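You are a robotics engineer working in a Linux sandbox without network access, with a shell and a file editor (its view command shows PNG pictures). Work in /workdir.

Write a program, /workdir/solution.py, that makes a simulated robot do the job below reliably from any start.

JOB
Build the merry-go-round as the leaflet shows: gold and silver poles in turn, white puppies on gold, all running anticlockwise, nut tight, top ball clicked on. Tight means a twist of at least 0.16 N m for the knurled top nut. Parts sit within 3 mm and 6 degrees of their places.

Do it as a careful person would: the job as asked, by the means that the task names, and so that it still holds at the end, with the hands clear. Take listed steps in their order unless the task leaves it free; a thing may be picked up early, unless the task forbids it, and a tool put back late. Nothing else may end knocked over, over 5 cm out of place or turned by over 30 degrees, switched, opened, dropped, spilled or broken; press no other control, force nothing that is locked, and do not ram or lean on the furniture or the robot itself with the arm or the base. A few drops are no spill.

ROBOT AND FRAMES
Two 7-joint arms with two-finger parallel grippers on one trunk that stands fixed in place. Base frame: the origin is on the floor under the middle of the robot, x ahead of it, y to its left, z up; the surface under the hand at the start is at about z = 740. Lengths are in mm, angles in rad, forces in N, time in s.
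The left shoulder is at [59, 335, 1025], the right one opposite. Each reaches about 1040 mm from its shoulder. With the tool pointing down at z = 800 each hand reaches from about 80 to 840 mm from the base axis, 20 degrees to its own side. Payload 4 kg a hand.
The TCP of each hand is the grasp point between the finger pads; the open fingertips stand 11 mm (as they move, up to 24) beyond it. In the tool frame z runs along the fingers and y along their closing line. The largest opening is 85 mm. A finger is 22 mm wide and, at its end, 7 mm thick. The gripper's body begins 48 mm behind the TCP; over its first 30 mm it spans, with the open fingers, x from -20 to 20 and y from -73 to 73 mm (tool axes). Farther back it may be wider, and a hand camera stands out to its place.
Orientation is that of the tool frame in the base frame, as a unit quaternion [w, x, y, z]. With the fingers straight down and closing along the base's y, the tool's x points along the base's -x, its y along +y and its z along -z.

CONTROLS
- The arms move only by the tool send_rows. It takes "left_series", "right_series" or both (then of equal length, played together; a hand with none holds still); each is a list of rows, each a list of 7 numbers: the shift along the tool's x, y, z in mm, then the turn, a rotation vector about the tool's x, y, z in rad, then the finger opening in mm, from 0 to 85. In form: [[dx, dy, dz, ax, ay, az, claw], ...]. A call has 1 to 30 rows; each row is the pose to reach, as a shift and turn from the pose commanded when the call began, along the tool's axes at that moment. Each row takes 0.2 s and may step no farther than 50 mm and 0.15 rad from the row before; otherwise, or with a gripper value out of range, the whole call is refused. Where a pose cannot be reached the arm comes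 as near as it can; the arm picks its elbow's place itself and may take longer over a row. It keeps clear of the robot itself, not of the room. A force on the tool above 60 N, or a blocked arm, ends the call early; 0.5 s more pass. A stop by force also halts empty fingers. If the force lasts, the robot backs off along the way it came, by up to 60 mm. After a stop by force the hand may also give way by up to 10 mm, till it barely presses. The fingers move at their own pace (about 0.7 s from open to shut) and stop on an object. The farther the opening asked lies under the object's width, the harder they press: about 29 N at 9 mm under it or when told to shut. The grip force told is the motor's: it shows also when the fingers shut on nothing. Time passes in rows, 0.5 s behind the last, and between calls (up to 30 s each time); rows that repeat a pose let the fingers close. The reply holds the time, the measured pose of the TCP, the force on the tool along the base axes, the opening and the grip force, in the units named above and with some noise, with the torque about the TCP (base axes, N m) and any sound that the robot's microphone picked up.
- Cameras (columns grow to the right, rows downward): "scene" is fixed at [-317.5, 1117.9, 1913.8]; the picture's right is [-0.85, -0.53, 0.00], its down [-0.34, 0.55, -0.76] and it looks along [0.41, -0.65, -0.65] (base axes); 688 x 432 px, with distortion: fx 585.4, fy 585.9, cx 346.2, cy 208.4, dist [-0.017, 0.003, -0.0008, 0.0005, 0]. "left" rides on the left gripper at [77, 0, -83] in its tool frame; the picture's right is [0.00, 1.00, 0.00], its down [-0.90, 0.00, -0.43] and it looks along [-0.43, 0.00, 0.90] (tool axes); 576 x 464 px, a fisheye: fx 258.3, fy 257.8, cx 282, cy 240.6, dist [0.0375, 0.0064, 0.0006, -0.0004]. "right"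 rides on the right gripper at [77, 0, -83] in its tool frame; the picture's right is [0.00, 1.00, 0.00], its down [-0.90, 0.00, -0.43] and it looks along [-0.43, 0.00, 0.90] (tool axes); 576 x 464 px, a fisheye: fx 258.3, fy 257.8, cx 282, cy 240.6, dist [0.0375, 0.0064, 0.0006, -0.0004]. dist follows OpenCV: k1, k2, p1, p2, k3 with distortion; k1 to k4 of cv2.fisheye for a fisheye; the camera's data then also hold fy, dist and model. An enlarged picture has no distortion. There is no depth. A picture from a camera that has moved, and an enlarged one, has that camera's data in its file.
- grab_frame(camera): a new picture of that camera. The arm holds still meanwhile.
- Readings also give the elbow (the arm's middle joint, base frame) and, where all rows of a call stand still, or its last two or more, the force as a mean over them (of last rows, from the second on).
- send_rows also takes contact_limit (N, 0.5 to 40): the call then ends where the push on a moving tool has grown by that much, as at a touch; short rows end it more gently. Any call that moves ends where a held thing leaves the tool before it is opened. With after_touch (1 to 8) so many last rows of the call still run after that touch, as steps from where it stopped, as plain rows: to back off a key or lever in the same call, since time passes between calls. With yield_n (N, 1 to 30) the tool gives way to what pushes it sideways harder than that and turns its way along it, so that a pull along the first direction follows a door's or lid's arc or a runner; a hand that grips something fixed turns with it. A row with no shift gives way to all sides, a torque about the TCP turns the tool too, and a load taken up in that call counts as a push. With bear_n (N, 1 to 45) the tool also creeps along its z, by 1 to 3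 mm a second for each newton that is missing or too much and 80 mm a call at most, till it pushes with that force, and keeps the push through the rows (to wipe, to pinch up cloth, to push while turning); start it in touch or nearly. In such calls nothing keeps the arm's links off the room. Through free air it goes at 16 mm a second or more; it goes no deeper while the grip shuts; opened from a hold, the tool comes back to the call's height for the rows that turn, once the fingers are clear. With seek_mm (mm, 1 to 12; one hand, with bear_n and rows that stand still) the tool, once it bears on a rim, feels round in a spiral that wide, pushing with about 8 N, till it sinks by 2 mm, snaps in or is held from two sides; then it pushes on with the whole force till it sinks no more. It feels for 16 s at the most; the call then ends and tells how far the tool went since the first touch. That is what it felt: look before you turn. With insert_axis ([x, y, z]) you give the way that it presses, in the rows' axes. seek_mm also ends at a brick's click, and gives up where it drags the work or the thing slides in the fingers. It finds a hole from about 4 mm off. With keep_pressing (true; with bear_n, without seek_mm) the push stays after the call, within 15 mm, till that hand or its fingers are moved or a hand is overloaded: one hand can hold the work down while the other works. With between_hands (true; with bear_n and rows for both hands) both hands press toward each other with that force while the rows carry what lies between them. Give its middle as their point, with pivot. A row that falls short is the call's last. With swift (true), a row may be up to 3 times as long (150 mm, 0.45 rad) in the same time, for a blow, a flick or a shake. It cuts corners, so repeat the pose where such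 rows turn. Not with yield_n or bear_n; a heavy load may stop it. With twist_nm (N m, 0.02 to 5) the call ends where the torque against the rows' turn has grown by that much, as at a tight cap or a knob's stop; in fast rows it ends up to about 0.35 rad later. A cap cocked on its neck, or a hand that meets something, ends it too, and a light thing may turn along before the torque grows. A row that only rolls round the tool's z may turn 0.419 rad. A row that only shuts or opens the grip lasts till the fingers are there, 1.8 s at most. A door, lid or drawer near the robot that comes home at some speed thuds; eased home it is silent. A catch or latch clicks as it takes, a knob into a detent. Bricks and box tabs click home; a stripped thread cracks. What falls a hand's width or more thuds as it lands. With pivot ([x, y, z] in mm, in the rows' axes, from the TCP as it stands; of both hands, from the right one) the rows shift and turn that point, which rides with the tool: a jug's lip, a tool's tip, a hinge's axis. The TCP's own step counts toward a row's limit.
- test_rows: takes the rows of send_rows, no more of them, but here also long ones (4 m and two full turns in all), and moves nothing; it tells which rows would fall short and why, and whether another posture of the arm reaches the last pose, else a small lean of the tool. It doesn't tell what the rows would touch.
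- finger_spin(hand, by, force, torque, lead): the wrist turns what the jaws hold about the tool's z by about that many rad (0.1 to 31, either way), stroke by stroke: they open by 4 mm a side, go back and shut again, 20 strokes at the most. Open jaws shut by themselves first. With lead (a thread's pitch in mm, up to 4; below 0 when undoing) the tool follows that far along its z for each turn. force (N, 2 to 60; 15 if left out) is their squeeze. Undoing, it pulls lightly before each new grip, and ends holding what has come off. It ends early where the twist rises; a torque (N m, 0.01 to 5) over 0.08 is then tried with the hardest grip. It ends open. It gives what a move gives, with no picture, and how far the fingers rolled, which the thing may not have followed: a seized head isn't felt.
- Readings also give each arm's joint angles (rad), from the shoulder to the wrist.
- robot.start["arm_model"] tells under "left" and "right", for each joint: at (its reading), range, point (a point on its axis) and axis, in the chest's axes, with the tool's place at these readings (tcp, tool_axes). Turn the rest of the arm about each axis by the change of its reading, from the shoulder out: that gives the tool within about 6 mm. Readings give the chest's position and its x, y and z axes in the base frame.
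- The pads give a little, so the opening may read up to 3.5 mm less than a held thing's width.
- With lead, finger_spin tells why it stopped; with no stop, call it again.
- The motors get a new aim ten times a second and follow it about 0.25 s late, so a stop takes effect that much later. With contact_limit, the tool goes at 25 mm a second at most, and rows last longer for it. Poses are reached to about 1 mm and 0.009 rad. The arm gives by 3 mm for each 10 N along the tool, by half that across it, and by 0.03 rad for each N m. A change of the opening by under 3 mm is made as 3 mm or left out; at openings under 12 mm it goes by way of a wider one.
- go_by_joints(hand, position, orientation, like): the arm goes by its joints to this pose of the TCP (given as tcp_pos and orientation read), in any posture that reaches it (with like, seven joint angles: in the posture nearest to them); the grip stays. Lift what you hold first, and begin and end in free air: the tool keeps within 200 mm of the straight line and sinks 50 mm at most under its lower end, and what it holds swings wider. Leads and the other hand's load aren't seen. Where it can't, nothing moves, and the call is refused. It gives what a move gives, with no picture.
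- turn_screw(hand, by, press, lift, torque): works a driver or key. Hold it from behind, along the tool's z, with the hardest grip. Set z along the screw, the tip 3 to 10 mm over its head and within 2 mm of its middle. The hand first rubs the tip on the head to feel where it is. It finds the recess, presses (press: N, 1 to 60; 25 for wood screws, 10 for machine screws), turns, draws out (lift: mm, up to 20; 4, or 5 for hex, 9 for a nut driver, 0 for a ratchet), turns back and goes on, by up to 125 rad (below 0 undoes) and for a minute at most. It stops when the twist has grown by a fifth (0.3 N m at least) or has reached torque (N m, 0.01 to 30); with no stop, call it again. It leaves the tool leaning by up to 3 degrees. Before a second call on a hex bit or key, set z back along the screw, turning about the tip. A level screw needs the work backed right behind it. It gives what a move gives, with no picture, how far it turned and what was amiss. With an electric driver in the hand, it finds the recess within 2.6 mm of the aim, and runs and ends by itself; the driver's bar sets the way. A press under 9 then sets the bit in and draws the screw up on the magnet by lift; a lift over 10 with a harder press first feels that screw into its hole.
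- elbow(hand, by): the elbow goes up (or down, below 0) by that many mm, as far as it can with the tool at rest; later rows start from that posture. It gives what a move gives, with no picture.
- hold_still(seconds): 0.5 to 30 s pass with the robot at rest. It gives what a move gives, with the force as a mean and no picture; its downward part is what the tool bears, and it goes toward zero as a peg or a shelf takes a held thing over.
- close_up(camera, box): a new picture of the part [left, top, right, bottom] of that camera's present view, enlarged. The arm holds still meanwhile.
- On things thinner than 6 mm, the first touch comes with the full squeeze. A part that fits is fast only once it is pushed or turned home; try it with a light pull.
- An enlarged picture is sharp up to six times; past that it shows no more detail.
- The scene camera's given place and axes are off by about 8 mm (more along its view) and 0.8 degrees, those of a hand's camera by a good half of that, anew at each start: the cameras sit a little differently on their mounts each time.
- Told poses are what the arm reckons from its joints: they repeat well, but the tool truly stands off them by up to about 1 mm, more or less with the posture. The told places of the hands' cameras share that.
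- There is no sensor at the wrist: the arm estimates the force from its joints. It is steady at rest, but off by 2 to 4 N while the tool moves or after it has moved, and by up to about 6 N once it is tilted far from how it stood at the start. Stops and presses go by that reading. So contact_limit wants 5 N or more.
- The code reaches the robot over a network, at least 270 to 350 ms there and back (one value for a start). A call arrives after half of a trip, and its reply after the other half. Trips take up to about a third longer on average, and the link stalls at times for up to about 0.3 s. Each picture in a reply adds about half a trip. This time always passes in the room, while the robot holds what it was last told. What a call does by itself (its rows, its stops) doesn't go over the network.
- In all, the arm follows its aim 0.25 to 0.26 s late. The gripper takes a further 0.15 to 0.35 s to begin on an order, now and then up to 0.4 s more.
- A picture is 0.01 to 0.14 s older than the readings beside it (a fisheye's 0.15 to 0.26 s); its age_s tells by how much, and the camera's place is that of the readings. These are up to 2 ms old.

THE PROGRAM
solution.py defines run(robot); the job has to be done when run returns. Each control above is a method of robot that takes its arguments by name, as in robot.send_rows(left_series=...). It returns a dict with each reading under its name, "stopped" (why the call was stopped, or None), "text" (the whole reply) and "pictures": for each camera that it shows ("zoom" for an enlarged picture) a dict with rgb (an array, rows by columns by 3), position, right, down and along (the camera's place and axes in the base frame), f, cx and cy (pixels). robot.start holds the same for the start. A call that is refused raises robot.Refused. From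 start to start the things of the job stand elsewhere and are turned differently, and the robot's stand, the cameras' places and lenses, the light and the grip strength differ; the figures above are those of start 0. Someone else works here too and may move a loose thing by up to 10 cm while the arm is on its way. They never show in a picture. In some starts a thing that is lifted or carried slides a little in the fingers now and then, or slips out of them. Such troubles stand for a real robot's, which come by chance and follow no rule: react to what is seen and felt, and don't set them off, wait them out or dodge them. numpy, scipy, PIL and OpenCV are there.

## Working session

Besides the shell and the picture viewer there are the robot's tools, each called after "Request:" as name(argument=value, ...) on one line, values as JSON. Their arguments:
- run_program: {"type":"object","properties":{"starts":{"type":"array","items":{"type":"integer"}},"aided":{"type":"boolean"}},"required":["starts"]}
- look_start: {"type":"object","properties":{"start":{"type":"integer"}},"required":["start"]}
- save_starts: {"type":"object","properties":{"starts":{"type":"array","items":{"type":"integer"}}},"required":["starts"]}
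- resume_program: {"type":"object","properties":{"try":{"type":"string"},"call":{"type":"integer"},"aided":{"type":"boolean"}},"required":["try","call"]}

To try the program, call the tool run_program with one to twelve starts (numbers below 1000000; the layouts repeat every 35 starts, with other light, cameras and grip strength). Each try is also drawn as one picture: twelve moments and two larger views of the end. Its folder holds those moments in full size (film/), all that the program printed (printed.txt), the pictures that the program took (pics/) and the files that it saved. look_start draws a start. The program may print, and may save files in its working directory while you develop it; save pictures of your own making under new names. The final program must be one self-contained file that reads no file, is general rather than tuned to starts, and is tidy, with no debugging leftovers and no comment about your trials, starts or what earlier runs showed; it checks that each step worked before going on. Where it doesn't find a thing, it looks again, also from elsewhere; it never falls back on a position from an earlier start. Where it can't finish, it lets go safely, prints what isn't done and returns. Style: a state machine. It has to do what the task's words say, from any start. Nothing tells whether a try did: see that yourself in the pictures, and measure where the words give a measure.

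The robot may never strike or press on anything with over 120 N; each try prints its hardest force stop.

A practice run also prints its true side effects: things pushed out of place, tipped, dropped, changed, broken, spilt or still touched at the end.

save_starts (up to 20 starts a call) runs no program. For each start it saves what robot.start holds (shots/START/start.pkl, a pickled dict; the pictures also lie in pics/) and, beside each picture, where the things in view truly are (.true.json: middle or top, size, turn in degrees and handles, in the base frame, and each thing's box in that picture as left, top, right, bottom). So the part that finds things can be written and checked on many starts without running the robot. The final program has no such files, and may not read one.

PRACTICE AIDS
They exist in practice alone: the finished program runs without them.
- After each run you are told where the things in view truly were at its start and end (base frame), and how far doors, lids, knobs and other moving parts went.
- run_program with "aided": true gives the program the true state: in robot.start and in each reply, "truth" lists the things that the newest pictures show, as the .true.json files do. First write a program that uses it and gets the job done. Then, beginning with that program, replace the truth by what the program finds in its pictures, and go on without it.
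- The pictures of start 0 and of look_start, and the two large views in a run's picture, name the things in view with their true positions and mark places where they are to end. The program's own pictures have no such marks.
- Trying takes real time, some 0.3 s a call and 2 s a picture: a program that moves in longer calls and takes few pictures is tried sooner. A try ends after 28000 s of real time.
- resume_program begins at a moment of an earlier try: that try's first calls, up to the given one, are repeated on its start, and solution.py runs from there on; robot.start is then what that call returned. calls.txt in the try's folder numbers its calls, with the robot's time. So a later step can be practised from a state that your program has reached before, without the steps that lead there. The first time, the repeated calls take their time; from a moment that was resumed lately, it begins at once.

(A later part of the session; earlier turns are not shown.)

```bash
cd /workdir/dev; cat src/00_header.py src/10_geometry.py src/15_arm.py src/20_parts.py
```

```text
"""Builds the puppy merry-go-round as its leaflet shows.

Every part has a geometric model. The hand cameras find the parts by colour and then measure them by
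fitting the models' edges to close pictures. Grips, views and paths are chosen by testing a model of
the gripper against those of the things. The class Job at the end is the state machine.
"""
import contextlib
import functools
import itertools
from collections import Counter, namedtuple

import cv2
import numpy as np
from scipy.spatial import KDTree
from scipy.spatial.transform import Rotation
# ---------------------------------------------------------------- geometry

X, Y, Z = np.eye(3)
RED, TEAL, GOLD, WHITE, BROWN, WOOD, GREEN, PLAIN, STRIPED = range(9)


def unit(v):
    v = np.asarray(v, float)
    return v / np.maximum(np.linalg.norm(v, axis=-1, keepdims=True), 1e-9)


def turn(axis, angle):
    return Rotation.from_rotvec(np.asarray(axis, float) * angle).as_matrix()


def rotvec(R):
    return Rotation.from_matrix(R).as_rotvec()


def orthonormal(R):
    return Rotation.from_matrix(R).as_matrix()


def pose(p=(0, 0, 0), R=np.eye(3)):
    T = np.eye(4)
    T[:3, :3], T[:3, 3] = R, p
    return T


def inverse(T):
    return pose(-T[:3, :3].T @ T[:3, 3], T[:3, :3].T)


def carry(T, points):
    return np.asarray(points, float) @ T[:3, :3].T + T[:3, 3]


def shifted(T, by):
    return pose(T[:3, 3] + by, T[:3, :3])


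def angle_between(a, b):
    return float(np.arccos(np.clip(unit(a) @ unit(b), -1, 1)))


def least_turn(a, b):
    """The shortest rotation that takes direction a to direction b."""
    axis = np.cross(a, b)
    if np.linalg.norm(axis) < 1e-9:
        axis = np.cross(a, X if abs(a[0]) < 0.9 else Y)
    return turn(unit(axis), angle_between(a, b))


def heading(v):
    return float(np.arctan2(v[1], v[0]))


def wrap(angle, period=2 * np.pi):
    return (angle + period / 2) % period - period / 2


def twist(a, b):
    """By how much two poses differ about the vertical."""
    return abs(wrap(heading(a[:3, 0]) - heading(b[:3, 0])))


def flat(angle):
    return np.array([np.cos(angle), np.sin(angle), 0.0])


def thin_out(count, most):
    return np.unique(np.linspace(0, count - 1, min(count, most)).astype(int))


def steps(low, high, size):
    count = max(1, round((high - low) / size))
    return low + (np.arange(count) + 0.5) * (high - low) / count


def samples(*columns):
    return np.stack(np.broadcast_arrays(*columns), 1)


class Outline:
    """A closed polygon with its signed distance field."""
    CELL, MARGIN = 0.25, 24.0

    def __init__(self, corners):
        self.corners = np.array(corners, float)
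        ahead = np.roll(self.corners, -1, axis=0)
        if (self.corners[:, 0] * ahead[:, 1] - self.corners[:, 1] * ahead[:, 0]).sum() < 0:
            self.corners = self.corners[::-1]
        self.sides = np.roll(self.corners, -1, axis=0) - self.corners
        self.normals = unit(self.sides[:, ::-1] * [1, -1])
        self.low, self.high = self.corners.min(0) - self.MARGIN, self.corners.max(0) + self.MARGIN
        width, height = np.ceil((self.high - self.low) / self.CELL).astype(int) + 1
        mask = np.zeros((height, width), np.uint8)
        cv2.fillPoly(mask, [np.round((self.corners - self.low) / self.CELL * 16).astype(np.int32)], 1, shift=4)
        outside = cv2.distanceTransform(1 - mask, cv2.DIST_L2, 5)
        inside = cv2.distanceTransform(mask, cv2.DIST_L2, 5)
        self.field = (outside - inside + mask) * self.CELL

    def about_axis(self):
        """For the profile of a solid body: one that has no side along the axis."""
        return Outline([(r or -30, z) for r, z in self.corners]) if self.corners[:, 0].min() == 0 else self

    def distance(self, u, v):
        cu, cv = np.clip(u, self.low[0], self.high[0]), np.clip(v, self.low[1], self.high[1])
        near = self.field[((cv - self.low[1]) / self.CELL + 0.5).astype(int),
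                          ((cu - self.low[0]) / self.CELL + 0.5).astype(int)]
        return near + np.hypot(u - cu, v - cv)

    def walk(self, spacing):
        """Points along the sides, each with the number of its side."""
        counts = np.maximum(1, np.round(np.linalg.norm(self.sides, axis=1) / spacing)).astype(int)
        side = np.repeat(np.arange(len(counts)), counts)
        share = np.concatenate([(np.arange(n) + 0.5) / n for n in counts])
        return self.corners[side] + self.sides[side] * share[:, None], side


class Shape:
    """A rigid body: distance fields, edge samples and coloured surface samples.

    An edge sample is a point, its tangent and the normals of its two faces; a surface sample is a
    point and its normal.
    """

    def __init__(self, fields, edges, skin, colours):
        self.fields, self.edges, self.skin, self.colours = fields, edges, skin, colours
        points = skin[:, 0]
        self.middle, self.half = (points.max(0) + points.min(0)) / 2, (points.max(0) - points.min(0)) / 2
        self.radius = np.linalg.norm(points - self.middle, axis=1).max() + 2

    def __add__(self, other):
        return Shape(self.fields + other.fields, np.concatenate([self.edges, other.edges]),
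                     np.concatenate([self.skin, other.skin]), np.concatenate([self.colours, other.colours]))

    def at(self, T):
        def move(samples):
            moved = samples @ T[:3, :3].T
            moved[:, 0] += T[:3, 3]
            return moved
        back = inverse(T)
        return Shape([(field, frame @ back) for field, frame in self.fields],
                     move(self.edges), move(self.skin), self.colours)

    def painted(self, colour, where):
        """The same body with another colour on the surface points that `where` picks."""
        return Shape(self.fields, self.edges, self.skin, np.where(where(*self.skin[:, 0].T), colour, self.colours))

    def only(self, where):
        """The same body, to be looked for only by the edges and surface points that `where` picks."""
        return Shape(self.fields, self.edges[where(*self.edges[:, 0].T)], *[a[where(*self.skin[:, 0].T)] for a in (self.skin, self.colours)])

    def plain(self):
        """The same body, as an obstacle that is not looked for."""
        return Shape(self.fields, self.edges[:0], self.skin, np.full(len(self.skin), PLAIN))

    def distance(self, points):
        return np.min([field(carry(frame, points)) for field, frame in self.fields], axis=0)

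    def hides(self, points, eye):
        """Which of the points lie behind this body, seen from the eye."""
        way = unit(eye - points)
        along = ((self.middle - points) * way).sum(1)
        miss = np.linalg.norm(points + along[:, None] * way - self.middle, axis=1)
        hidden = np.zeros(len(points), bool)
        travelled = np.maximum(0.8, along - self.radius)
        end = np.minimum(along + self.radius, np.linalg.norm(eye - points, axis=1) - 30)
        live = np.flatnonzero((miss < self.radius) & (travelled < end))
        for step in range(30):
            if not len(live):
                break
            gap = self.distance(points[live] + way[live] * travelled[live, None])
            hidden[live] = gap < -0.3
            travelled[live] += np.maximum(gap, 0.8 + 0.1 * step)
            live = live[~hidden[live] & (travelled[live] < end[live])]
        return hidden

    def contour(self, eye, most, wanted):
        """Wanted edge points seen from the eye, the direction across each, and which ones are silhouette."""
        point, tangent, first, second = self.edges.transpose(1, 0, 2)
        sight = eye - point
        a, b = (first * sight).sum(1) > 0, (second * sight).sum(1) > 0
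        crease = (first * second).sum(1) < np.cos(0.5)
        pick = np.flatnonzero((a != b) | (crease & a))
        pick = pick[wanted(point[pick])]
        pick = pick[thin_out(len(pick), 2 * most)]
        pick = pick[~self.hides(point[pick] + 0.3 * unit(first[pick] + second[pick]), eye)]
        pick = pick[thin_out(len(pick), most)]
        across = unit(np.cross(tangent[pick], sight[pick]))
        across *= np.where((across * (first[pick] + second[pick])).sum(1) < 0, -1, 1)[:, None]
        return point[pick], across, (a != b)[pick]

    def face(self, eye, most, wanted):
        """Wanted surface points well seen from the eye, their colours, and which share of all they stand for."""
        point, normal = self.skin.transpose(1, 0, 2)
        facing = np.flatnonzero((normal * unit(eye - point)).sum(1) > 0.35)
        pick = np.random.default_rng(0).permutation(facing[wanted(point[facing])])
        share, pick = len(pick) / max(len(facing), 1), pick[:2 * most]
        pick = pick[~self.hides(point[pick] + 0.3 * normal[pick], eye)][:most]
        return point[pick], self.colours[pick], share


def lathe(profile, colour=PLAIN, spacing=2.0):
    """A body turned about z from a closed profile of (radius, height) corners."""
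    outline = Outline(profile)
    section = outline.about_axis()

    def ring(vector, angles):
        return np.c_[vector[0] * np.cos(angles), vector[0] * np.sin(angles), np.full(len(angles), vector[1])]

    def spread(radius):
        return np.linspace(0, 2 * np.pi, int(max(12, 2 * np.pi * radius / spacing)), endpoint=False)

    edges, skin = [], []
    for k, corner in enumerate(outline.corners):
        if corner[0] > 0:
            angles = spread(1.5 * corner[0])
            edges.append(np.stack([ring(corner, angles), ring((1, 0), angles + np.pi / 2),
                                   ring(outline.normals[k - 1], angles), ring(outline.normals[k], angles)], 1))
    angles = np.linspace(0, 2 * np.pi, 72, endpoint=False)
    for point, k in zip(*outline.walk(spacing / 1.5)):
        if point[0] > 0 and outline.normals[k, 0] > 0.1:
            edges.append(np.stack([ring(point, angles), ring(unit(outline.sides[k]), angles),
                                   ring(outline.normals[k], angles - np.pi / 72),
                                   ring(outline.normals[k], angles + np.pi / 72)], 1))
    for point, k in zip(*outline.walk(spacing)):
        if point[0] > 0:
            skin.append(np.stack([ring(point, spread(point[0])), ring(outline.normals[k], spread(point[0]))], 1))
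    skin = np.concatenate(skin)
    return Shape([(lambda p: section.distance(np.hypot(p[:, 0], p[:, 1]), p[:, 2]), np.eye(4))],
                 np.concatenate(edges), skin, np.full(len(skin), colour))


def square(profile, colour=PLAIN, spacing=1.5):
    """A body of square section about z from a closed profile of (half width, height) corners."""
    outline = Outline(profile)
    section = outline.about_axis()
    edges, skin = [], []
    for k, (half, z) in enumerate(outline.corners):
        if half > 0:
            (r0, z0), (r1, z1) = outline.normals[k - 1], outline.normals[k]
            edges.append(samples(samples(half, steps(-half, half, spacing / 1.5), z), Y, [r0, 0, z0], [r1, 0, z1]))
    for (half, z), k in zip(*outline.walk(spacing)):
        if half > 0:
            (dr, dz), (nr, nz) = outline.sides[k], outline.normals[k]
            edges.append(np.array([[[half, half, z], unit([dr, dr, dz]), [nr, 0, nz], [0, nr, nz]]]))
            skin.append(samples(samples(half, steps(-half, half, spacing), z), [nr, 0, nz]))
    edges, skin = (np.concatenate([np.concatenate(side) @ turn(Z, k * np.pi / 2) for k in range(4)]) for side in (edges, skin))
    return Shape([(lambda p: section.distance(np.abs(p[:, :2]).max(1), p[:, 2]), np.eye(4))],
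                 edges, skin, np.full(len(skin), colour))


def prism(corners, half_width, colour=PLAIN, spacing=2.0):
    """A body drawn out along y from an outline of (x, z) corners."""
    outline = Outline(corners)

    def lift(points, y):
        points = np.atleast_2d(points)
        return np.stack(np.broadcast_arrays(points[:, 0], y, points[:, 1]), 1)

    def field(p):
        across, along = outline.distance(p[:, 0], p[:, 2]), np.abs(p[:, 1]) - half_width
        return np.hypot(np.maximum(across, 0), np.maximum(along, 0)) + np.minimum(np.maximum(across, along), 0)

    (x0, z0), (x1, z1) = outline.corners.min(0), outline.corners.max(0)
    grid = np.stack(np.meshgrid(steps(x0, x1, spacing), steps(z0, z1, spacing)), -1).reshape(-1, 2)
    grid = grid[outline.distance(*grid.T) < 0]
    rim, side = outline.walk(spacing / 1.5)
    edges, skin = [], []
    for sign in (-1, 1):
        edges.append(samples(lift(rim, sign * half_width), lift(unit(outline.sides[side]), 0),
                             lift(outline.normals[side], 0), sign * Y))
        skin.append(samples(lift(grid, sign * half_width), sign * Y))
    for y in steps(-half_width, half_width, spacing / 1.5):
        edges.append(samples(lift(outline.corners, y), Y, lift(np.roll(outline.normals, 1, 0), 0),
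                             lift(outline.normals, 0)))
    rim, side = outline.walk(spacing)
    for y in steps(-half_width, half_width, spacing):
        skin.append(samples(lift(rim, y), lift(outline.normals[side], 0)))
    skin = np.concatenate(skin)
    return Shape([(field, np.eye(4))], np.concatenate(edges), skin, np.full(len(skin), colour))


def block(half_x, half_y, bottom, top, colour=PLAIN, spacing=2.0):
    return prism([(-half_x, bottom), (half_x, bottom), (half_x, top), (-half_x, top)], half_y, colour, spacing)


def tube(bore, radius, bottom, top, colour=PLAIN, spacing=2.0):
    return lathe([(bore, bottom), (radius, bottom), (radius, top), (bore, top)], colour, spacing)


def joined(shapes):
    return functools.reduce(Shape.__add__, shapes)
# ---------------------------------------------------------------- arms

LENS = pose([76.8, 0, -82.7], turn(Y, -np.radians(25.5)) @ turn(Z, np.pi / 2))


def tool_axes(yaw, tilt=0.0):
    """Fingers down and the camera toward the robot, then tilted (the camera rises) and turned."""
    return turn(Z, yaw) @ np.diag([-1.0, 1, -1]) @ turn(Y, tilt)


def fingertip(opening):
    """How far the fingertips stand beyond the TCP."""
    return np.sqrt(57.5 ** 2 - (opening / 2 - 5.7) ** 2) - 33


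def bar(start, end, half_x, half_thickness, spacing):
    """A link with blunt ends between two (y, z) points of the tool frame."""
    start, end = np.array([0, *start]), np.array([0, *end])
    length, t = np.linalg.norm(end - start), half_thickness
    corners = [(-t, -0.4 * t), (-0.4 * t, -t), (0.4 * t, -t), (t, -0.4 * t)]
    corners += [(-x, length - z) for x, z in corners]
    along = unit(end - start)
    return prism(corners, half_x, spacing=spacing).at(pose(start, np.column_stack([np.cross(X, along), X, along])))


@functools.cache
def gripper_body():
    palm = prism([(-20, -48), (20, -48), (41, -80), (41, -100), (-41, -100), (-41, -80)], 20, spacing=5)
    wrist = lathe([(0, -76), (20, -76), (32, -93), (39, -95), (39, -142), (46, -150), (46, -356), (0, -356)], spacing=9)
    return (palm.at(pose(R=turn(Z, np.pi / 2))) + wrist + block(12, 21, -123, -82, spacing=4).at(pose([-37, 0, 0]))
            + block(18, 17, -30, -4, spacing=5).at(LENS) + prism([(37, -128), (37, -113), (70, -98), (70, -113)], 12, spacing=6)
< truncated lines 342-402 >
...lf.lower - 12 or np.linalg.norm(self.columns - wrist[:2], axis=1).min() < 165:
            return np.zeros((len(self.SWIVELS), 7)), np.full(len(self.SWIVELS), np.inf)
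        up = unit(Z - way * way[2])
        out = np.outer(np.cos(self.SWIVELS), up) + np.outer(np.sin(self.SWIVELS), np.cross(way, up))
        elbow = self.shoulder + along * way + np.sqrt(self.upper ** 2 - along ** 2) * out
        twists = self.twists(self.chain(unit(elbow - self.shoulder), unit(wrist - elbow), T))
        angles = wrap(self.rest + self.signs * (twists - self.rest_twists))
        room = np.minimum(angles - self.low, self.high - angles)
        inward = self.side * (self.shoulder[1] - elbow[:, 1])
        strain = (3 * np.exp(-room / 0.18).sum(1) + 0.6 * self.SWIVELS ** 2 + 0.1 * angles[:, 0] ** 2
                  + (np.maximum(inward, 0) / 200) ** 2)
        free = (elbow[:, 2] > 1080) & (np.linalg.norm(elbow[:, :2] - self.columns[2], axis=1) > 130)
        return angles, np.where((room.min(1) > 0.09) & free, strain, np.inf)

    def posture(self, poses, now=None):
        """The easiest joint angles for the first pose from which the others follow, and the strain."""
        angles, strains = zip(*map(self.postures, poses))
        strain = np.max(strains, axis=0)
        for before, after in zip(angles, angles[1:]):
            strain[np.abs(after - before)[:, 3:].max(1) > 1.6] = np.inf
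        if now is not None:
            strain = strain + 0.25 * np.abs(angles[0] - now).max(1)
        return angles[0][strain.argmin()], strain.min()

    def nearest(self, T, now):
        """The joint angles for the pose that lie nearest to the present ones; the present ones, if none lie near."""
        angles, _ = self.postures(T)
        usable = ((angles > self.low) & (angles < self.high)).all(1)
        gap = np.where(usable, np.abs(angles - now).max(1), np.inf)
        return angles[gap.argmin()] if gap.min() < 1.4 else now
# ---------------------------------------------------------------- the things

TABLE, TRAY_HEIGHT, BORE, ROD_TOP, POLE_TOP = 740.0, 18.0, 4.45, 214.0, 96.0
UPRIGHT, GLOBE = [np.eye(4)], 19.5 * Z
BALL_APPROACHES = [(0, 0, 7, 0), (25, 0, 6, 0.2), (-25, 0, 6, 0.2), (45, 0, 4.5, 1), (-45, 0, 4.5, 1), (0, 6, 6, 2), (0, -6, 6, 2)]


def spins(count, period=2 * np.pi):
    return [pose(R=turn(Z, angle)) for angle in np.arange(count) * period / count]


def skews(most, pace):
    """Turns about z to either side by up to so many degrees, the smallest first."""
    return [pose(R=turn(Z, np.radians(angle))) for angle in sorted(np.arange(-most, most + 1, pace), key=abs)]


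def overturned(height):
    """A turn upside down about a level axis at this height."""
    return pose(2 * height * Z, turn(Y, np.pi))


def standing(shape, R):
    """The pose with this attitude in which the shape's lowest point is at height zero."""
    return pose(-(shape.skin[:, 0] @ R[2]).min() * Z, R)


def lying(height, rise=0.0, headings=spins(12, np.pi)):
    """Rest poses with the part's z axis level, or rising by an angle, and its origin at this height."""
    return [spin @ pose([0, 0, height], turn(Y, np.pi / 2 - rise)) for spin in headings]


Style = namedtuple('Style', 'width point grip cost')


def styles(width, point, across, depth, tilts, cost=0.0, facing=np.eye(3)):
    """Ways to hold a part by a point, the earlier tilts (in degrees) being preferred.

    The point lies `depth` behind the fingertips and `across` off the pads' middle. The fingers close
    along the y axis of `facing`. A style's grip is the part's pose in the tool frame.
    """
    on_pad = [across, 0, fingertip(width) - depth]
    return [Style(width, np.array(point), pose(on_pad, tool_axes(0, np.radians(tilt)).T) @ inverse(pose(point, facing)), cost + 0.15 * rank)
            for rank, tilt in enumerate(tilts)]


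def low_styles(width, point, overlap, tilts, cost, facing=np.eye(3), plumb=0):
    """Grips close over the table: the lowest corner of the pads reaches past the held point only by the overlap.

    `plumb` is the tilt at which the tool points straight down when the part lies on the table.
    """
    leans = np.radians(np.subtract(tilts, plumb))
    return [styles(width, point, overlap * np.sin(lean) - 11 * np.sign(lean), overlap * np.cos(lean), [tilt], cost + 0.15 * rank, facing)[0]
            for rank, (tilt, lean) in enumerate(zip(tilts, leans))]


def fallen_styles(width, point, overlap, cost=3, facing=np.eye(3)):
    """Grips for a part that lies on its side; the slanting ones let it be stood up."""
    tilts = np.array([45, 57, 70, 90, 110, 128])
    return [style for sign in (1, -1) for style in low_styles(width, point, overlap, sign * tilts, cost, facing, sign * 90)]


def puppy_styles(half_turn):
    """A puppy is held by its flanks; one that lies on a flank, from nose to tail or from a foot to what is above it."""
    grips = styles(12, 18.5 * Z, 0, 6.5, (-20, 20, -25, 25, -16, 16, -35, 35, 0), 0, half_turn)
    for sign in (1, -1):
        grips += styles(12, 16 * Z, 0, 6.5, sign * np.array([45, 60, 90, 125, 140, 175]), 4, half_turn)
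    for overlap, cost in ((4.5, 3), (2, 5)):
        grips += fallen_styles(53.7, [1.65, 0, 29.3], overlap, cost, turn(Z, np.pi / 2) @ half_turn)
        for roll in (np.pi / 2, -np.pi / 2):
            grips += low_styles(35.6, [18.5, 0, 20.3], overlap, (0, 25, -25), cost, turn(X, roll) @ half_turn)
            grips += low_styles(32.5, [-22, 0, 17.4], overlap, (0, 25, -25), cost + 2, turn(X, roll) @ half_turn)
    return grips


def ball_styles(T):
    """The top ball rests in any pose and is taken from any side: best by its globe alone, else over globe and neck."""
    grips = []
    for spin, (tilt, across, depth, cost) in itertools.product(spins(24), BALL_APPROACHES):
        facing = T[:3, :3].T @ spin[:3, :3]
        grip = styles(25, GLOBE, across, depth, (tilt,), 0, facing)[0].grip
        points = carry(grip, BALL.shape.skin[:, 0])
        span = points[(np.abs(points[:, 0]) < 12) & (points[:, 2] < fingertip(25) + 1), 1]
        width = np.ptp(span)
        grips.append(Style(width, GLOBE, shifted(grip, -(span.min() + width / 2) * Y), cost + 3 * abs(grip[1, 2]) + 4 * (width > 25.5)))
    return grips


class Kind:
    """A kind of thing: its shape, the colour it is sought by, the poses it may rest in and how it is held.

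    `sides` are the turns about its axis by which it may be gripped, `seatings` those in which it may
    be built in, and `flips` the turns upside down that leave it the same. `stances` are its rest poses,
    grouped by the side that is up; the high ones are not usual.
    For a thing on which others may come to lie, `deck` gives the height of its top at x and y.
    """

    def __init__(self, name, shape, colour, rests=UPRIGHT, grips=(), sides=spins(24), seatings=spins(24), flips=False, deck=None):
        self.name, self.shape, self.colour, self.rests, self.deck = name, shape, colour, rests, deck
        self.grips, self.sides, self.seatings = grips, sides, seatings
        self.stances = [list(alike) for _, alike in itertools.groupby(rests, lambda rest: rest[2].round(3).tolist())]
        self.usual_rests = [rest for rest in rests if carry(rest, shape.middle)[2] < 1.2 * shape.middle[2]]
        self.flips = [np.eye(4)] + [overturned(shape.middle[2])] * flips


def pole_shape(collar, colour):
    return square([(0, 0), (3, 0), (3, collar - 4), (5.5, collar - 4), (5.5, collar), (3, collar), (3, POLE_TOP - 4),
                   (1.5, POLE_TOP), (0, POLE_TOP)], colour)


def puppy_shape(colour):
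    outline = [(-26.2, 1), (-15.2, 2.5), (-9.7, 7), (9.8, 7), (16.3, 2.5), (25.8, 2.5), (17.6, 13), (19.8, 19), (21.8, 24.2),
               (26.3, 25), (28.3, 27), (28.5, 29.5), (27.3, 31.5), (24.8, 32.3), (23.3, 35.5), (20.3, 37.6), (17.3, 38.1),
               (14.3, 37.2), (12, 34.5), (11.3, 31), (11.1, 27), (8.3, 23.2), (3.3, 23.9), (-2.7, 23.9), (-8.7, 23),
               (-13.2, 21.5), (-16.7, 22.7), (-19.7, 25.5), (-21.3, 29.5), (-21.4, 33), (-23.1, 33.8), (-25.2, 30),
               (-24.7, 25), (-22.2, 20.5), (-19.4, 17.5), (-18.7, 13)]
    hole = square([(3.35, 20), (5, 20), (5, 23.8), (3.35, 23.8)]).only(lambda x, y, z: (np.maximum(abs(x), abs(y)) < 3.5) & (z > 23.5) | (z == 20))
    return prism(outline, 6, colour) + hole


def ball_shape():
    globe = [(round(12.6 * np.cos(a), 3), GLOBE[2] + 12.6 * np.sin(a)) for a in np.linspace(-0.883, np.pi / 2, 14)]
    return lathe([(0, 8), (4.2, 8), (4.2, 0), (8, 0), *globe], RED, 1.5)


def tray_deck(x, y):
    return np.where((abs(x) < BOARD.half[0]) & (abs(y) < BOARD.half[1]), TRAY_HEIGHT, -np.inf)


def round_deck(radii, heights):
    return lambda x, y: np.interp(np.hypot(x, y), radii, heights, right=-np.inf)


def peg(x, y, height=8):
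    return tube(0, 3.5, 0, height, spacing=4).at(pose([x, y, TRAY_HEIGHT]))


POLE_HOLDERS = [pose([-62, y, TRAY_HEIGHT]) for y in 95 - 38 * np.arange(6)]
CRADLES = [pose([x, y, TRAY_HEIGHT], turn(Z, -np.pi / 2)) for x in (-120, -68) for y in (-78, 0, 78)]
SOCKETS = [spin @ pose([64, 0, 6]) for spin in spins(6)]
SOCKET = square([(3.35, 0), (7, 0), (7, 14), (5.2, 14), (3.35, 11)], GOLD)
ROD = lathe([(0, 24), (4, 24), (4, ROD_TOP - 1), (3, ROD_TOP), (0, ROD_TOP)])
ROD_TIP = ROD.only(lambda x, y, z: z > ROD_TOP - 30)
BOARD = block(150, 118, 0, TRAY_HEIGHT, WOOD, 8)
SLANTS = (25, -25, 45, -45)
SKEWS = skews(20, 5)

LEAFLET = Kind('leaflet', prism([(0, 0), (146, 268), (165, 0)], 211, WHITE, 10).only(lambda x, y, z: x < 0.55 * z + 2), WHITE, SKEWS)
POLE_TRAY = Kind('pole tray', BOARD + joined(
    [block(7.5, 7.5, 0, 16, spacing=4).at(T) for T in POLE_HOLDERS] + [peg(-116, y) for y in (89, 32, -14, -56, -95)]
    + [peg(-11, -95), peg(56, 20, 20)]).plain(), WOOD, SKEWS, deck=tray_deck)
PUPPY_TRAY = Kind('puppy tray', BOARD + joined(
    [block(31, 9.5, 0, 5, spacing=4).at(T @ pose([1.3, 0, 0])) for T in CRADLES] + [peg(58, 0, 20)]).plain(), WOOD, SKEWS,
    deck=tray_deck)
BASE = Kind('base', lathe([(0, 6), (92, 6), (92, 15.6), (85, 15.6), (85, 24), (0, 24)], RED, 4) + ROD, RED,
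            deck=round_deck([85], [24]))
RING = Kind('bearing ring', tube(BORE, 18, 0, 9, WHITE), WHITE, UPRIGHT + lying(18), flips=True,
            grips=styles(36, 7 * Z, 6, 3, (-35, -39)) + low_styles(36, 5 * Z, 3.3, (0, 20, -20, 45, -45), 1)
            + fallen_styles(36, 4.5 * Z, 5, 6))
TURNTABLE = Kind('turntable', tube(BORE, 86, 0, 6, TEAL, 4) + tube(BORE, 15, 6, 27, WHITE, 2.5) + joined([SOCKET.at(T) for T in SOCKETS]),
                 TEAL, spins(8, np.pi / 3), styles(30, 17.5 * Z, 4, 6, (-36, -40)) + styles(30, 17 * Z, 0, 8, (0,), 1),
                 deck=round_deck([86], [6]))
DRUM = Kind('drum', tube(BORE, 23, 0, 44, TEAL + STRIPED, 2.5), TEAL + STRIPED, UPRIGHT + lying(23),
            styles(46, 23 * Z, 2, 10, (-38, -44, -50, -57, 75, 90, 45, 0)), flips=True)
SPACER = Kind('spacer', tube(BORE, 11, 0, 33, GOLD), GOLD, UPRIGHT + lying(11),
              styles(22, 20 * Z, 3, 7, (-36, -42)) + styles(22, 17 * Z, 0, 5, (-50, 75, 90, 45, 0), 0.5), flips=True)
POLE_GRIPS = (styles(6, 85 * Z, 0, 11, (0, 15, -15, 28, -28)) + fallen_styles(6, 64 * Z, 2.6)
              + fallen_styles(6, 88 * Z, 2.6, 6) + fallen_styles(6, 6 * Z, 2.6, 8))
GOLD_POLE = Kind('gold pole', pole_shape(46, GOLD), GOLD, spins(4, np.pi / 2) + lying(8, -0.054, spins(48)), POLE_GRIPS, spins(4), spins(4))
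SILVER_POLE = Kind('silver pole', pole_shape(27, PLAIN), WHITE, spins(4, np.pi / 2) + lying(6.5, -0.038, spins(48)), POLE_GRIPS, spins(4), spins(4))
ON_FLANKS, ON_ENDS = [turn(X, np.pi / 2), turn(X, -np.pi / 2)], [turn(Y, pitch) for pitch in (1.469, -1.605, -3.036)]
PUPPY_RESTS = spins(24) + [spin @ rest for rest in [standing(puppy_shape(PLAIN), R) for R in ON_FLANKS + ON_ENDS] for spin in spins(24)]
PUPPY_GRIPS = puppy_styles(np.eye(3)) + puppy_styles(turn(Z, np.pi))
WHITE_PUPPY = Kind('white puppy', puppy_shape(WHITE), WHITE, PUPPY_RESTS, PUPPY_GRIPS, spins(1), spins(1))
BROWN_PUPPY = Kind('brown puppy', puppy_shape(BROWN), BROWN, PUPPY_RESTS, PUPPY_GRIPS, spins(1), spins(1))
CANOPY = Kind('canopy', lathe([(BORE, 9), (84, 9), (84, 0), (88, 0), (88, 12), (14, 31), (14, 47.7), (BORE, 47.7)], GOLD, 3.5)
              .painted(RED + STRIPED, lambda x, y, z: (z > 12) & (np.hypot(x, y) > 14.5)), RED, deck=round_deck([14, 88], [31, 12]),
              grips=styles(28, 40 * Z, 0, 7, (0,)) + styles(28, 41 * Z, 0, 5, (15, -15), 1) + low_styles(28, 41 * Z, 7, SLANTS[:2], 3))
BEAD = Kind('bead', lathe([(BORE, 0), (9, 0), (12, 3.5), (13.2, 8), (12, 12.5), (9, 16), (BORE, 16)], TEAL, 1.5), TEAL,
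            UPRIGHT + lying(13.2), low_styles(26.4, 8 * Z, 5.8, (0,), 0) + low_styles(26.4, 8 * Z, 6, SLANTS, 3)
            + fallen_styles(26.4, 8 * Z, 5, 6), flips=True)
NUT = Kind('nut', lathe([(4.3, 0), (7, 0), (7, 4), (13.8, 4), (13.8, 11.4), (13.2, 12), (4.3, 12)], GOLD, 1.5), GOLD,
           UPRIGHT + lying(13.8) + [overturned(6)],
           low_styles(27.6, 8 * Z, 5, (0,), 0) + low_styles(27.6, 8 * Z, 5.5, SLANTS, 2) + fallen_styles(27.6, 8 * Z, 5, 6)
           + [style for sign in (1, -1) for style in low_styles(27.6, 8 * Z, 2, sign * np.array([120, 126]), 8, plumb=sign * 180)])
BALL = Kind('top ball', ball_shape(), RED, UPRIGHT + lying(8.2, 0.235, spins(18)) + lying(16.2, -0.21, spins(12)), ball_styles, spins(1))
NECK = BALL.shape.only(lambda x, y, z: z < 9.5)
POLE_TIP_GRIPS = styles(6, 90 * Z, 0, 5, (0, 15, -15))
PRESS_ON_BALL = [styles(0, 32 * Z, 0, -5, (0,), 0, spin[:3, :3])[0] for spin in spins(24)]


class Thing:
    """One thing on the table. It may ride on another, its carrier.

    `misses` are places where it was sought in vain, and `fumbles` tool poses at which a grip on it failed.
    """

    def __init__(self, kind):
        self.kind, self.shape, self.carrier, self.offset = kind, kind.shape, None, None
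        self.misses, self.fumbles = [], []

    @property
    def T(self):
        return self.carrier.T @ self.offset if self.carrier else self.offset

    @property
    def middle(self):
        return carry(self.T, self.shape.middle)

    @property
    def grips(self):
        return self.kind.grips(self.T) if callable(self.kind.grips) else self.kind.grips

    @property
    def like_rests(self):
        """The rest poses that have the same side up as the thing has now."""
        return max(self.kind.stances, key=lambda rests: rests[0][2, :3] @ self.T[2, :3])

    def rides_on(self, other):
        return self is other or (self.carrier is not None and self.carrier.rides_on(other))

    def put(self, T, carrier=None):
        self.carrier, self.offset = carrier, inverse(carrier.T) @ T if carrier else T

    def shift_to(self, T):
        self.put(T, self.carrier)

    @contextlib.contextmanager
    def supposed(self, T):
        """Lets the thing be elsewhere while a plan is tried."""
        truth = self.carrier, self.offset
        self.put(T)
        yield
        self.carrier, self.offset = truth
```

```bash
cd /workdir/dev; sed -n 25,95p src/15_arm.py; cat src/30_vision.py
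```

```text
@functools.cache
def gripper_body():
    palm = prism([(-20, -48), (20, -48), (41, -80), (41, -100), (-41, -100), (-41, -80)], 20, spacing=5)
    wrist = lathe([(0, -76), (20, -76), (32, -93), (39, -95), (39, -142), (46, -150), (46, -356), (0, -356)], spacing=9)
    return (palm.at(pose(R=turn(Z, np.pi / 2))) + wrist + block(12, 21, -123, -82, spacing=4).at(pose([-37, 0, 0]))
            + block(18, 17, -30, -4, spacing=5).at(LENS) + prism([(37, -128), (37, -113), (70, -98), (70, -113)], 12, spacing=6)
            + block(24, 47, -176, -128, spacing=8).at(pose([59, 0, 0])))


@functools.cache
def gripper(opening):
    """The whole hand in the tool frame, at an opening in whole mm."""
    pad, tip = opening / 2, fingertip(opening)
    knuckle = (55 + 7 * opening / 85, -63 - 24 * opening / 85)
    finger = (block(11, 3.75, tip - 37.5, tip, spacing=2.5).at(pose([0, pad + 3.75, 0]))
              + block(9, 3, tip - 40, tip - 5, spacing=3).at(pose([0, pad + 10, 0]))
              + bar((13.2, -77), (pad + 7.5, tip - 45), 19.5, 6.5, 4)
              + bar((pad + 25.5, tip - 51), knuckle, 13.5, 6.5, 4)
              + bar((pad + 9, tip - 44), (pad + 25.5, tip - 51), 13.5, 6, 5)
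              + bar((30, -83), knuckle, 13.5, 6.5, 6))
    return gripper_body() + finger + finger.at(pose(R=turn(Z, np.pi)))


class Arm:
    """The kinematics of one arm, from the robot's own model of it."""
    SWIVELS = np.radians(np.arange(-84, 85, 7.0))

    def __init__(self, model, chest):
        self.rest, (self.low, self.high) = np.array(model['at']), np.array(model['range']).T
        self.points, self.axes = carry(chest, model['point']), unit(model['axis']) @ chest[:3, :3].T
        self.tool = chest @ pose(model['tcp'], orthonormal(np.transpose(model['tool_axes'])))
        self.shoulder, elbow, wrist = self.points[1::2]
        self.side = np.sign(self.shoulder[1])
        self.columns = np.array([self.shoulder, self.shoulder * [1, -1, 1], chest[:3, 3]])[:, :2]
        self.upper, self.lower, self.hand = np.linalg.norm(np.diff([self.shoulder, elbow, wrist, self.tool[:3, 3]], axis=0), axis=1)
        rough = self.chain(unit(elbow - self.shoulder)[None], unit(wrist - elbow)[None], self.tool)
        self.signs = np.sign((rough[0, 1:-1] * self.axes).sum(1))
        rough[0, 1:-1] = self.axes * self.signs[:, None]
        self.rest_twists = self.twists(rough)[0]

    @staticmethod
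    def chain(upper, lower, tool):
        first = unit(np.cross(Z, upper))
        first *= np.where(first[:, 1:2] < 0, -1, 1)
        return np.stack(np.broadcast_arrays(Y, Z, first, upper, unit(np.cross(upper, lower)), lower,
                                            unit(np.cross(lower, tool[:3, 2])), tool[:3, 2], tool[:3, 1]), 1)

    @staticmethod
    def twists(chain):
        before, axis, after = chain[:, :-2], chain[:, 1:-1], chain[:, 2:]
        return np.arctan2((np.cross(before, after) * axis).sum(-1), (before * after).sum(-1))

    def forward(self, angles):
        """The tool's pose and the places of shoulder, elbow and wrist."""
        T, joints = np.eye(4), []
        for point, axis, angle in zip(self.points, self.axes, angles - self.rest):
            joints.append(carry(T, point))
            R = turn(axis, angle)
            T = T @ pose(point - R @ point, R)
        return T @ self.tool, np.array(joints[1::2])

    def postures(self, T):
        """For each swivel of the elbow, joint angles near those that give the pose, and their strain."""
        wrist = T[:3, 3] - self.hand * T[:3, 2]
        span, way = np.linalg.norm(wrist - self.shoulder), unit(wrist - self.shoulder)
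        along = (span ** 2 + self.upper ** 2 - self.lower ** 2) / (2 * span)
        if not self.upper - self.lower < span < self.upper + self.lower - 12 or np.linalg.norm(self.columns - wrist[:2], axis=1).min() < 165:
            return np.zeros((len(self.SWIVELS), 7)), np.full(len(self.SWIVELS), np.inf)
        up = unit(Z - way * way[2])
        out = np.outer(np.cos(self.SWIVELS), up) + np.outer(np.sin(self.SWIVELS), np.cross(way, up))
# ---------------------------------------------------------------- seeing

def chroma(rgb):
    """Redness, blueness and brightness, as logarithms."""
    red, green, blue = np.moveaxis(np.log(rgb.astype(np.float32) + 6), -1, 0)
    return np.stack([red - green, blue - green, green], -1)


def table_colour(rgb):
    """The chroma of the green cutting mat, against which all colours are judged."""
    values = chroma(cv2.blur(rgb, (3, 3))).reshape(-1, 3)
    middle = np.array([-0.32, -0.15])
    for reach in (0.18, 0.1, 0.06):
        middle = np.median(values[np.linalg.norm(values[:, :2] - middle[:2], axis=1) < reach], axis=0)
    return middle


def ramp(values, nothing, full):
    return np.clip((values - nothing) / (full - nothing), 0, 1)


def pixels(picture, local):
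    """Where points of the camera's frame lie in its picture."""
    side, depth = local[..., :2], local[..., 2:]
    if picture.get('model') == 'fisheye':
        radius = np.maximum(np.linalg.norm(side, axis=-1, keepdims=True), 1e-6)
        angle = np.arctan2(radius, depth)
        side = side / radius * angle * np.polyval([*picture['dist'][::-1], 1], angle ** 2)
    else:
        side = side / np.maximum(depth, 1e-3)
    return side * [picture['f'], picture.get('fy', picture['f'])] + [picture['cx'], picture['cy']]


def in_frame(picture, local, border=3):
    spot = pixels(picture, local)
    inside = (spot > border) & (spot < np.array(picture['rgb'].shape[1::-1]) - border)
    return inside.all(-1) & (unit(local)[..., 2] > 0.5)


class View:
    """A picture of a hand's camera, with the pose that the hand had."""

    def __init__(self, picture, hand):
        self.picture, self.hand = picture, hand
        axes = orthonormal(np.column_stack([picture['right'], picture['down'], picture['along']]))
        self.tool = pose(hand.T[:3, 3], axes @ LENS[:3, :3].T)
        self.screens = hand.bodies(self.tool)
        self.blurs = {}

    @property
    def eye(self):
        return carry(self.tool, self.hand.lens[:3, 3])

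    def local(self, points):
        return carry(inverse(self.tool @ self.hand.lens), points)

    def grain(self, point):
        """The size of a pixel at this point, in mm."""
        return np.linalg.norm(point - self.eye) / self.picture['f']

    def frames(self, points):
        return in_frame(self.picture, self.local(points))

    def sees(self, points, solids):
        seen = self.frames(points)
        for shape, T in self.screens + solids:
            if seen.any():
                back = inverse(T)
                seen[seen] = ~shape.hides(carry(back, points[seen]), carry(back, self.eye))
        return seen

    def sample(self, image, points):
        spot = pixels(self.picture, self.local(points)).astype(np.float32)
        return cv2.remap(image, spot[..., 0], spot[..., 1], cv2.INTER_LINEAR, borderMode=cv2.BORDER_REPLICATE)

    def tones(self, blur):
        """The blurred picture on a scale where equal steps stand out equally."""
        blur = round(2 * blur) / 2
        if blur not in self.blurs:
            scale = 120 / np.exp(self.hand.green[2])
            self.blurs[blur] = cv2.GaussianBlur(np.sqrt(self.picture['rgb'].astype(np.float32) * np.float32(scale) + 8), (0, 0), blur)
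        return self.blurs[blur]

    def noise(self):
        """The slope that the tones have where there is no edge."""
        tones = self.tones(1)
        return np.median(np.linalg.norm(tones[2::4, ::4] - tones[:-2:4, ::4], axis=2)) / 2

    def colours(self):
        """For each colour, how well each pixel matches it."""
        rgb = cv2.GaussianBlur(self.picture['rgb'], (0, 0), 0.6 if self.picture['f'] < 400 else 1.2)
        red, blue, light = np.moveaxis((chroma(rgb) - self.hand.green).astype(np.float32), -1, 0)
        maps = {RED: ramp(red, 0.75, 0.95) * ramp(blue + 0.2 * red, -0.12, 0.05),
                TEAL: ramp(blue - 0.35 * red, 0.06, 0.13) * ramp(red, 0.22, 0.1) * ramp(light, -0.9, -0.6),
                GOLD: np.maximum(ramp(blue + 0.75 * red, -0.05, -0.2) * ramp(blue, -0.25, -0.4),
                                 ramp(blue + 1.5 * red, 0.5, 0.38) * ramp(blue, -0.02, -0.1) * ramp(light, 0.3, 0.45)),
                WHITE: ramp(red, 0.15, 0.24) * ramp(red, 0.58, 0.47) * ramp(blue, -0.12, -0.02) * ramp(light, 0.1, 0.35),
                BROWN: ramp(red - 0.5 * blue, 0.76, 0.9) * ramp(blue + 0.2 * red, 0.0, -0.1),
                WOOD: ramp(red, 0.36, 0.46) * ramp(red, 0.95, 0.8) * ramp(blue, -0.02, -0.1) * ramp(blue, -0.6, -0.45),
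                GREEN: ramp(np.hypot(red, 1.5 * blue), 0.24, 0.14)}
        return maps | {colour + STRIPED: np.maximum(maps[colour], maps[WHITE]) for colour in (RED, TEAL)}

    def unexplained(self, colour, solids):
        """Where the picture shows this colour and none of the known things accounts for it."""
        known = np.zeros(self.picture['rgb'].shape[:2], np.uint8)
        for shape, T in solids:
            own = shape.colours % STRIPED == colour % STRIPED
            if colour == WHITE or colour >= STRIPED:
                own |= (shape.colours == WHITE) | (shape.colours >= STRIPED) | (shape is SILVER_POLE.shape)
            points = carry(T, shape.skin[own, 0])
            points = points[in_frame(self.picture, self.local(points), -20)]
            reach = int(np.clip(shape.radius / 30, 2, 8) / self.grain(T[:3, 3]) + 1.5)
            for spot in pixels(self.picture, self.local(points)).round().astype(int).tolist():
                cv2.circle(known, spot, reach, 1, -1)
        return self.colours[colour] * (1 - known)

    def contour(self, shape, T, solids, most):
        """The edge points of a shape that this view shows, in the shape's frame."""
        points, across, outer = shape.contour(carry(inverse(T), self.eye), most, lambda points: self.frames(carry(T, points)))
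        seen = self.sees(carry(T, points), solids)
        return points[seen], across[seen], outer[seen]

    def edges(self, points, across, reach):
        """How far along `across` the nearest clear edge lies from each point, and how clear it is."""
        grain = self.grain(points.mean(0))
        reach = max(reach, 1.5 * grain)
        steps = np.linspace(-1.5 * reach, 1.5 * reach, 2 * int(min(3 * reach / grain, 40)) + 3)
        blur = max(1.0, (steps[1] - steps[0]) / grain)
        tones = self.sample(self.tones(blur), points[:, None] + steps[:, None] * across[:, None])
        slope = np.linalg.norm(np.gradient(tones, axis=1), axis=2) * blur * grain / (steps[1] - steps[0])
        left, middle, right = slope[:, :-2], slope[:, 1:-1], slope[:, 2:]
        merit = np.where((middle >= left) & (middle > right), np.sqrt(middle) * np.exp(-0.5 * (steps[1:-1] / reach) ** 2), 0)
        best = np.arange(len(points)), merit.argmax(1)
        nudge = (left[best] - right[best]) / (2 * (left[best] - 2 * middle[best] + right[best]) - 1e-9)
        return (steps[1:-1][best[1]] + np.clip(nudge, -1, 1) * (steps[1] - steps[0]),
                ramp(middle[best] - 3 * self.noise, 0, 0.22) * (merit[best] > 0))


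def likeness(view, shape, T, shifts, solids, pace):
    """How much the view looks like the shape at each of these shifts from T, and how much of it is in view."""
    eye = carry(inverse(T), view.eye)
    inside, colours, share = shape.face(eye, 90, lambda points: view.frames(carry(T, points)))
    seen = view.sees(carry(T, inside), solids)
    share *= seen.sum() / max(len(seen), 1)
    rim, across, outer = view.contour(shape, T, solids, 90) if share > 0.1 else ([], [], [])
    if len(rim) < 12:
        return np.zeros(len(shifts)), 0.0
    inside, colours = carry(T, inside[seen])[None] + shifts[:, None], colours[seen]
    rim, across = carry(T, rim)[None] + shifts[:, None], across @ T[:3, :3].T
    grain = view.grain(T[:3, 3])
    blur = max(1.0, 0.5 * pace / grain)

    def step(way):
        ahead, behind = (view.sample(view.tones(blur), rim + sign * blur * grain * way) for sign in (1, -1))
        return ramp(np.linalg.norm(ahead - behind, axis=-1), 0.1, 1.2)

    def match(colour):
        def mean(colour_map):
            return view.sample(view.colours[colour_map], inside[:, colours == colour]).mean(1)
        if colour < STRIPED:
            return mean(colour)
        return ramp(mean(colour), 0, 0.7) * ramp(mean(colour - STRIPED), -0.03, 0.1) * ramp(mean(WHITE), -0.02, 0.2)

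    sharp = (step(across) - 0.7 * step(np.cross(across, unit(view.eye - T[:3, 3])))).mean(1)
    tints = [(match(colour), np.sqrt(count)) for colour, count in Counter(colours).items() if colour != PLAIN and count > 2]
    if not tints:
        return 2 * sharp * (1 - view.sample(view.colours[GOLD], inside).mean(1)), share
    tint = np.exp(np.average([np.log(share + 0.03) for share, _ in tints], 0, [weight for _, weight in tints]))
    main = Counter(colours[colours != PLAIN]).most_common(1)[0][0]
    spill = 0.0
    if outer.any():
        spill = view.sample(view.colours[main], rim[:, outer] + (2.5 * grain + 0.6 * pace) * across[outer]).mean(1)
    return tint * (1 - 0.8 * spill) ** 2 * (0.5 + np.maximum(sharp, 0)), share


def scan(views, shape, starts, reach, pace, solids):
    """The likeliest pose among level shifts of the given poses, with its likeness."""
    steps = np.arange(-round(reach / pace), round(reach / pace) + 1) * pace
    shifts = np.array([(x, y, 0.0) for x in steps for y in steps])
    best = (-1.0, starts[0])
    for T in starts:
        scores, shares = zip(*[likeness(view, shape, T, shifts, solids, pace) for view in views])
        total = np.array(shares) @ np.array(scores) / max(sum(shares), 0.6)
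        if total.max() > best[0]:
            best = (float(total.max()), shifted(T, shifts[total.argmax()]))
    return best


def robust_step(rows, gaps, weights, scale, stiffness, pull):
    """The step that closes the gaps best, heeding outliers ever less, against springs to the start."""
    step = np.zeros(rows.shape[1])
    for k in range(8):
        heed = weights / (1 + ((gaps - rows @ step) / (0.15 + 0.3 * scale * 0.7 ** k)) ** 2)
        step = np.linalg.solve(rows.T @ (rows * heed[:, None]) + np.diag(stiffness), rows.T @ (heed * gaps) - stiffness * pull)
    return step


def narrowing(reach, least):
    return [*np.geomspace(max(reach, least), least, 2 + int(3 * np.log(max(reach / least, 1)))), least]


Fit = namedtuple('Fit', 'T quality')
FAIR, GOOD, SURE = 0.5, 0.75, 0.9


def share_found(across, gap, clear, grain):
    """The share of a shape's edges that the picture shows; edges of a rare direction count for more."""
    alike = ((across @ across.T) ** 8).mean(1)
    return float(np.average((clear > 0.1) & (np.abs(gap) < 0.3 + grain), weights=1 / (alike + 0.08)))


def fit(views, shape, T, doubt, solids, reach=2.5, axes=np.eye(3), pivot=None):
    """Lays the shape's edges on those of the pictures.

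    `doubt` tells how far T may be off along and about the three axes. The quality is the share of
    edges that were found, in the view that fits worst.
    """
    pivot = shape.middle if pivot is None else pivot
    stiffness, moved = 1 / np.array([*doubt, 0.2]) ** 2, np.zeros(7)
    for k, scale in enumerate(narrowing(reach, 0.5)):
        if k % 3 == 0:
            contours = [(view, *view.contour(shape, T, solids, 320)[:2]) for view in views]
            contours = [contour for contour in contours if len(contour[1]) > 25]
            if not contours:
                return Fit(T, 0.0)
        centre, rows, gaps, weights, found = carry(T, pivot), [], [], [], []
        for view, points, across in contours:
            points, across = carry(T, points), across @ T[:3, :3].T
            gap, clear = view.edges(points, across, scale)
            grain = view.grain(centre)
            rows.append(np.c_[across @ axes, np.cross(points - centre, across) @ axes, np.ones(len(gap))])
            gaps.append(gap - moved[6])
            weights.append(clear * 25 / (0.1 + grain) ** 2 / max(len(gap), 150))
            found.append((across, gap, clear, grain))
        step = robust_step(np.vstack(rows), np.concatenate(gaps), np.concatenate(weights), scale, stiffness, moved)
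        moved += step
        swing = turn(axes @ step[3:6], 1)
        T = pose(centre + axes @ step[:3] - swing @ centre, swing) @ T
    return Fit(T, min(share_found(*edges) for edges in found))


def calibrate(views, shape, T, solids):
    """Corrects the place of the hand's camera from views from all sides of one thing, whose height is known."""
    hand = views[0].hand
    stiffness = 1 / np.array([50, 50, 0.01, 0.3] + [10] * 3 + [0.03] * 3 + [0.3, 1]) ** 2
    apparent = []
    for view in views:
        rough = scan([view], shape, [T], 15, 1.5, solids)[1]
        rough = scan([view], shape, [rough], 3, 1, solids)[1]
        apparent.append(fit([view], shape, rough, [3, 3, 3, 0.01, 0.01, 0.03], solids).T)
    for scale in (1.5, 2, 1.5, 1, 0.7, 0.5, 0.5):
        rows, gaps, weights, found = [], [], [], []
        for view, seeming in zip(views, apparent):
            local, across, _ = view.contour(shape, seeming, solids, 320)
            if len(local) < 40:
                return Fit(T, 0.0)
            points, across = carry(seeming, local), across @ seeming[:3, :3].T
            gap, clear = view.edges(points, across, scale)
            camera, grain = (view.tool @ hand.lens)[:3, :3], view.grain(T[:3, 3])
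            rows.append(np.c_[across, np.cross(points - T[:3, 3], across)[:, 2], -across @ camera,
                              -np.cross(points - view.eye, across) @ camera, np.ones(len(gap)), np.full(len(gap), grain)])
            gaps.append(gap + ((points - carry(T, local)) * across).sum(1))
            weights.append(clear)
            found.append(share_found(across, gap, clear, grain))
        step = robust_step(np.vstack(rows), np.concatenate(gaps), np.concatenate(weights),
                           scale if apparent[0] is T else 30, stiffness, 0)
        T = pose(T[:3, 3] + step[:3], turn(Z, step[3]) @ T[:3, :3])
        hand.lens = hand.lens @ pose(step[4:7], turn(step[7:10], 1))
        apparent = [T] * len(views)
    return Fit(T, float(min(found)))
```

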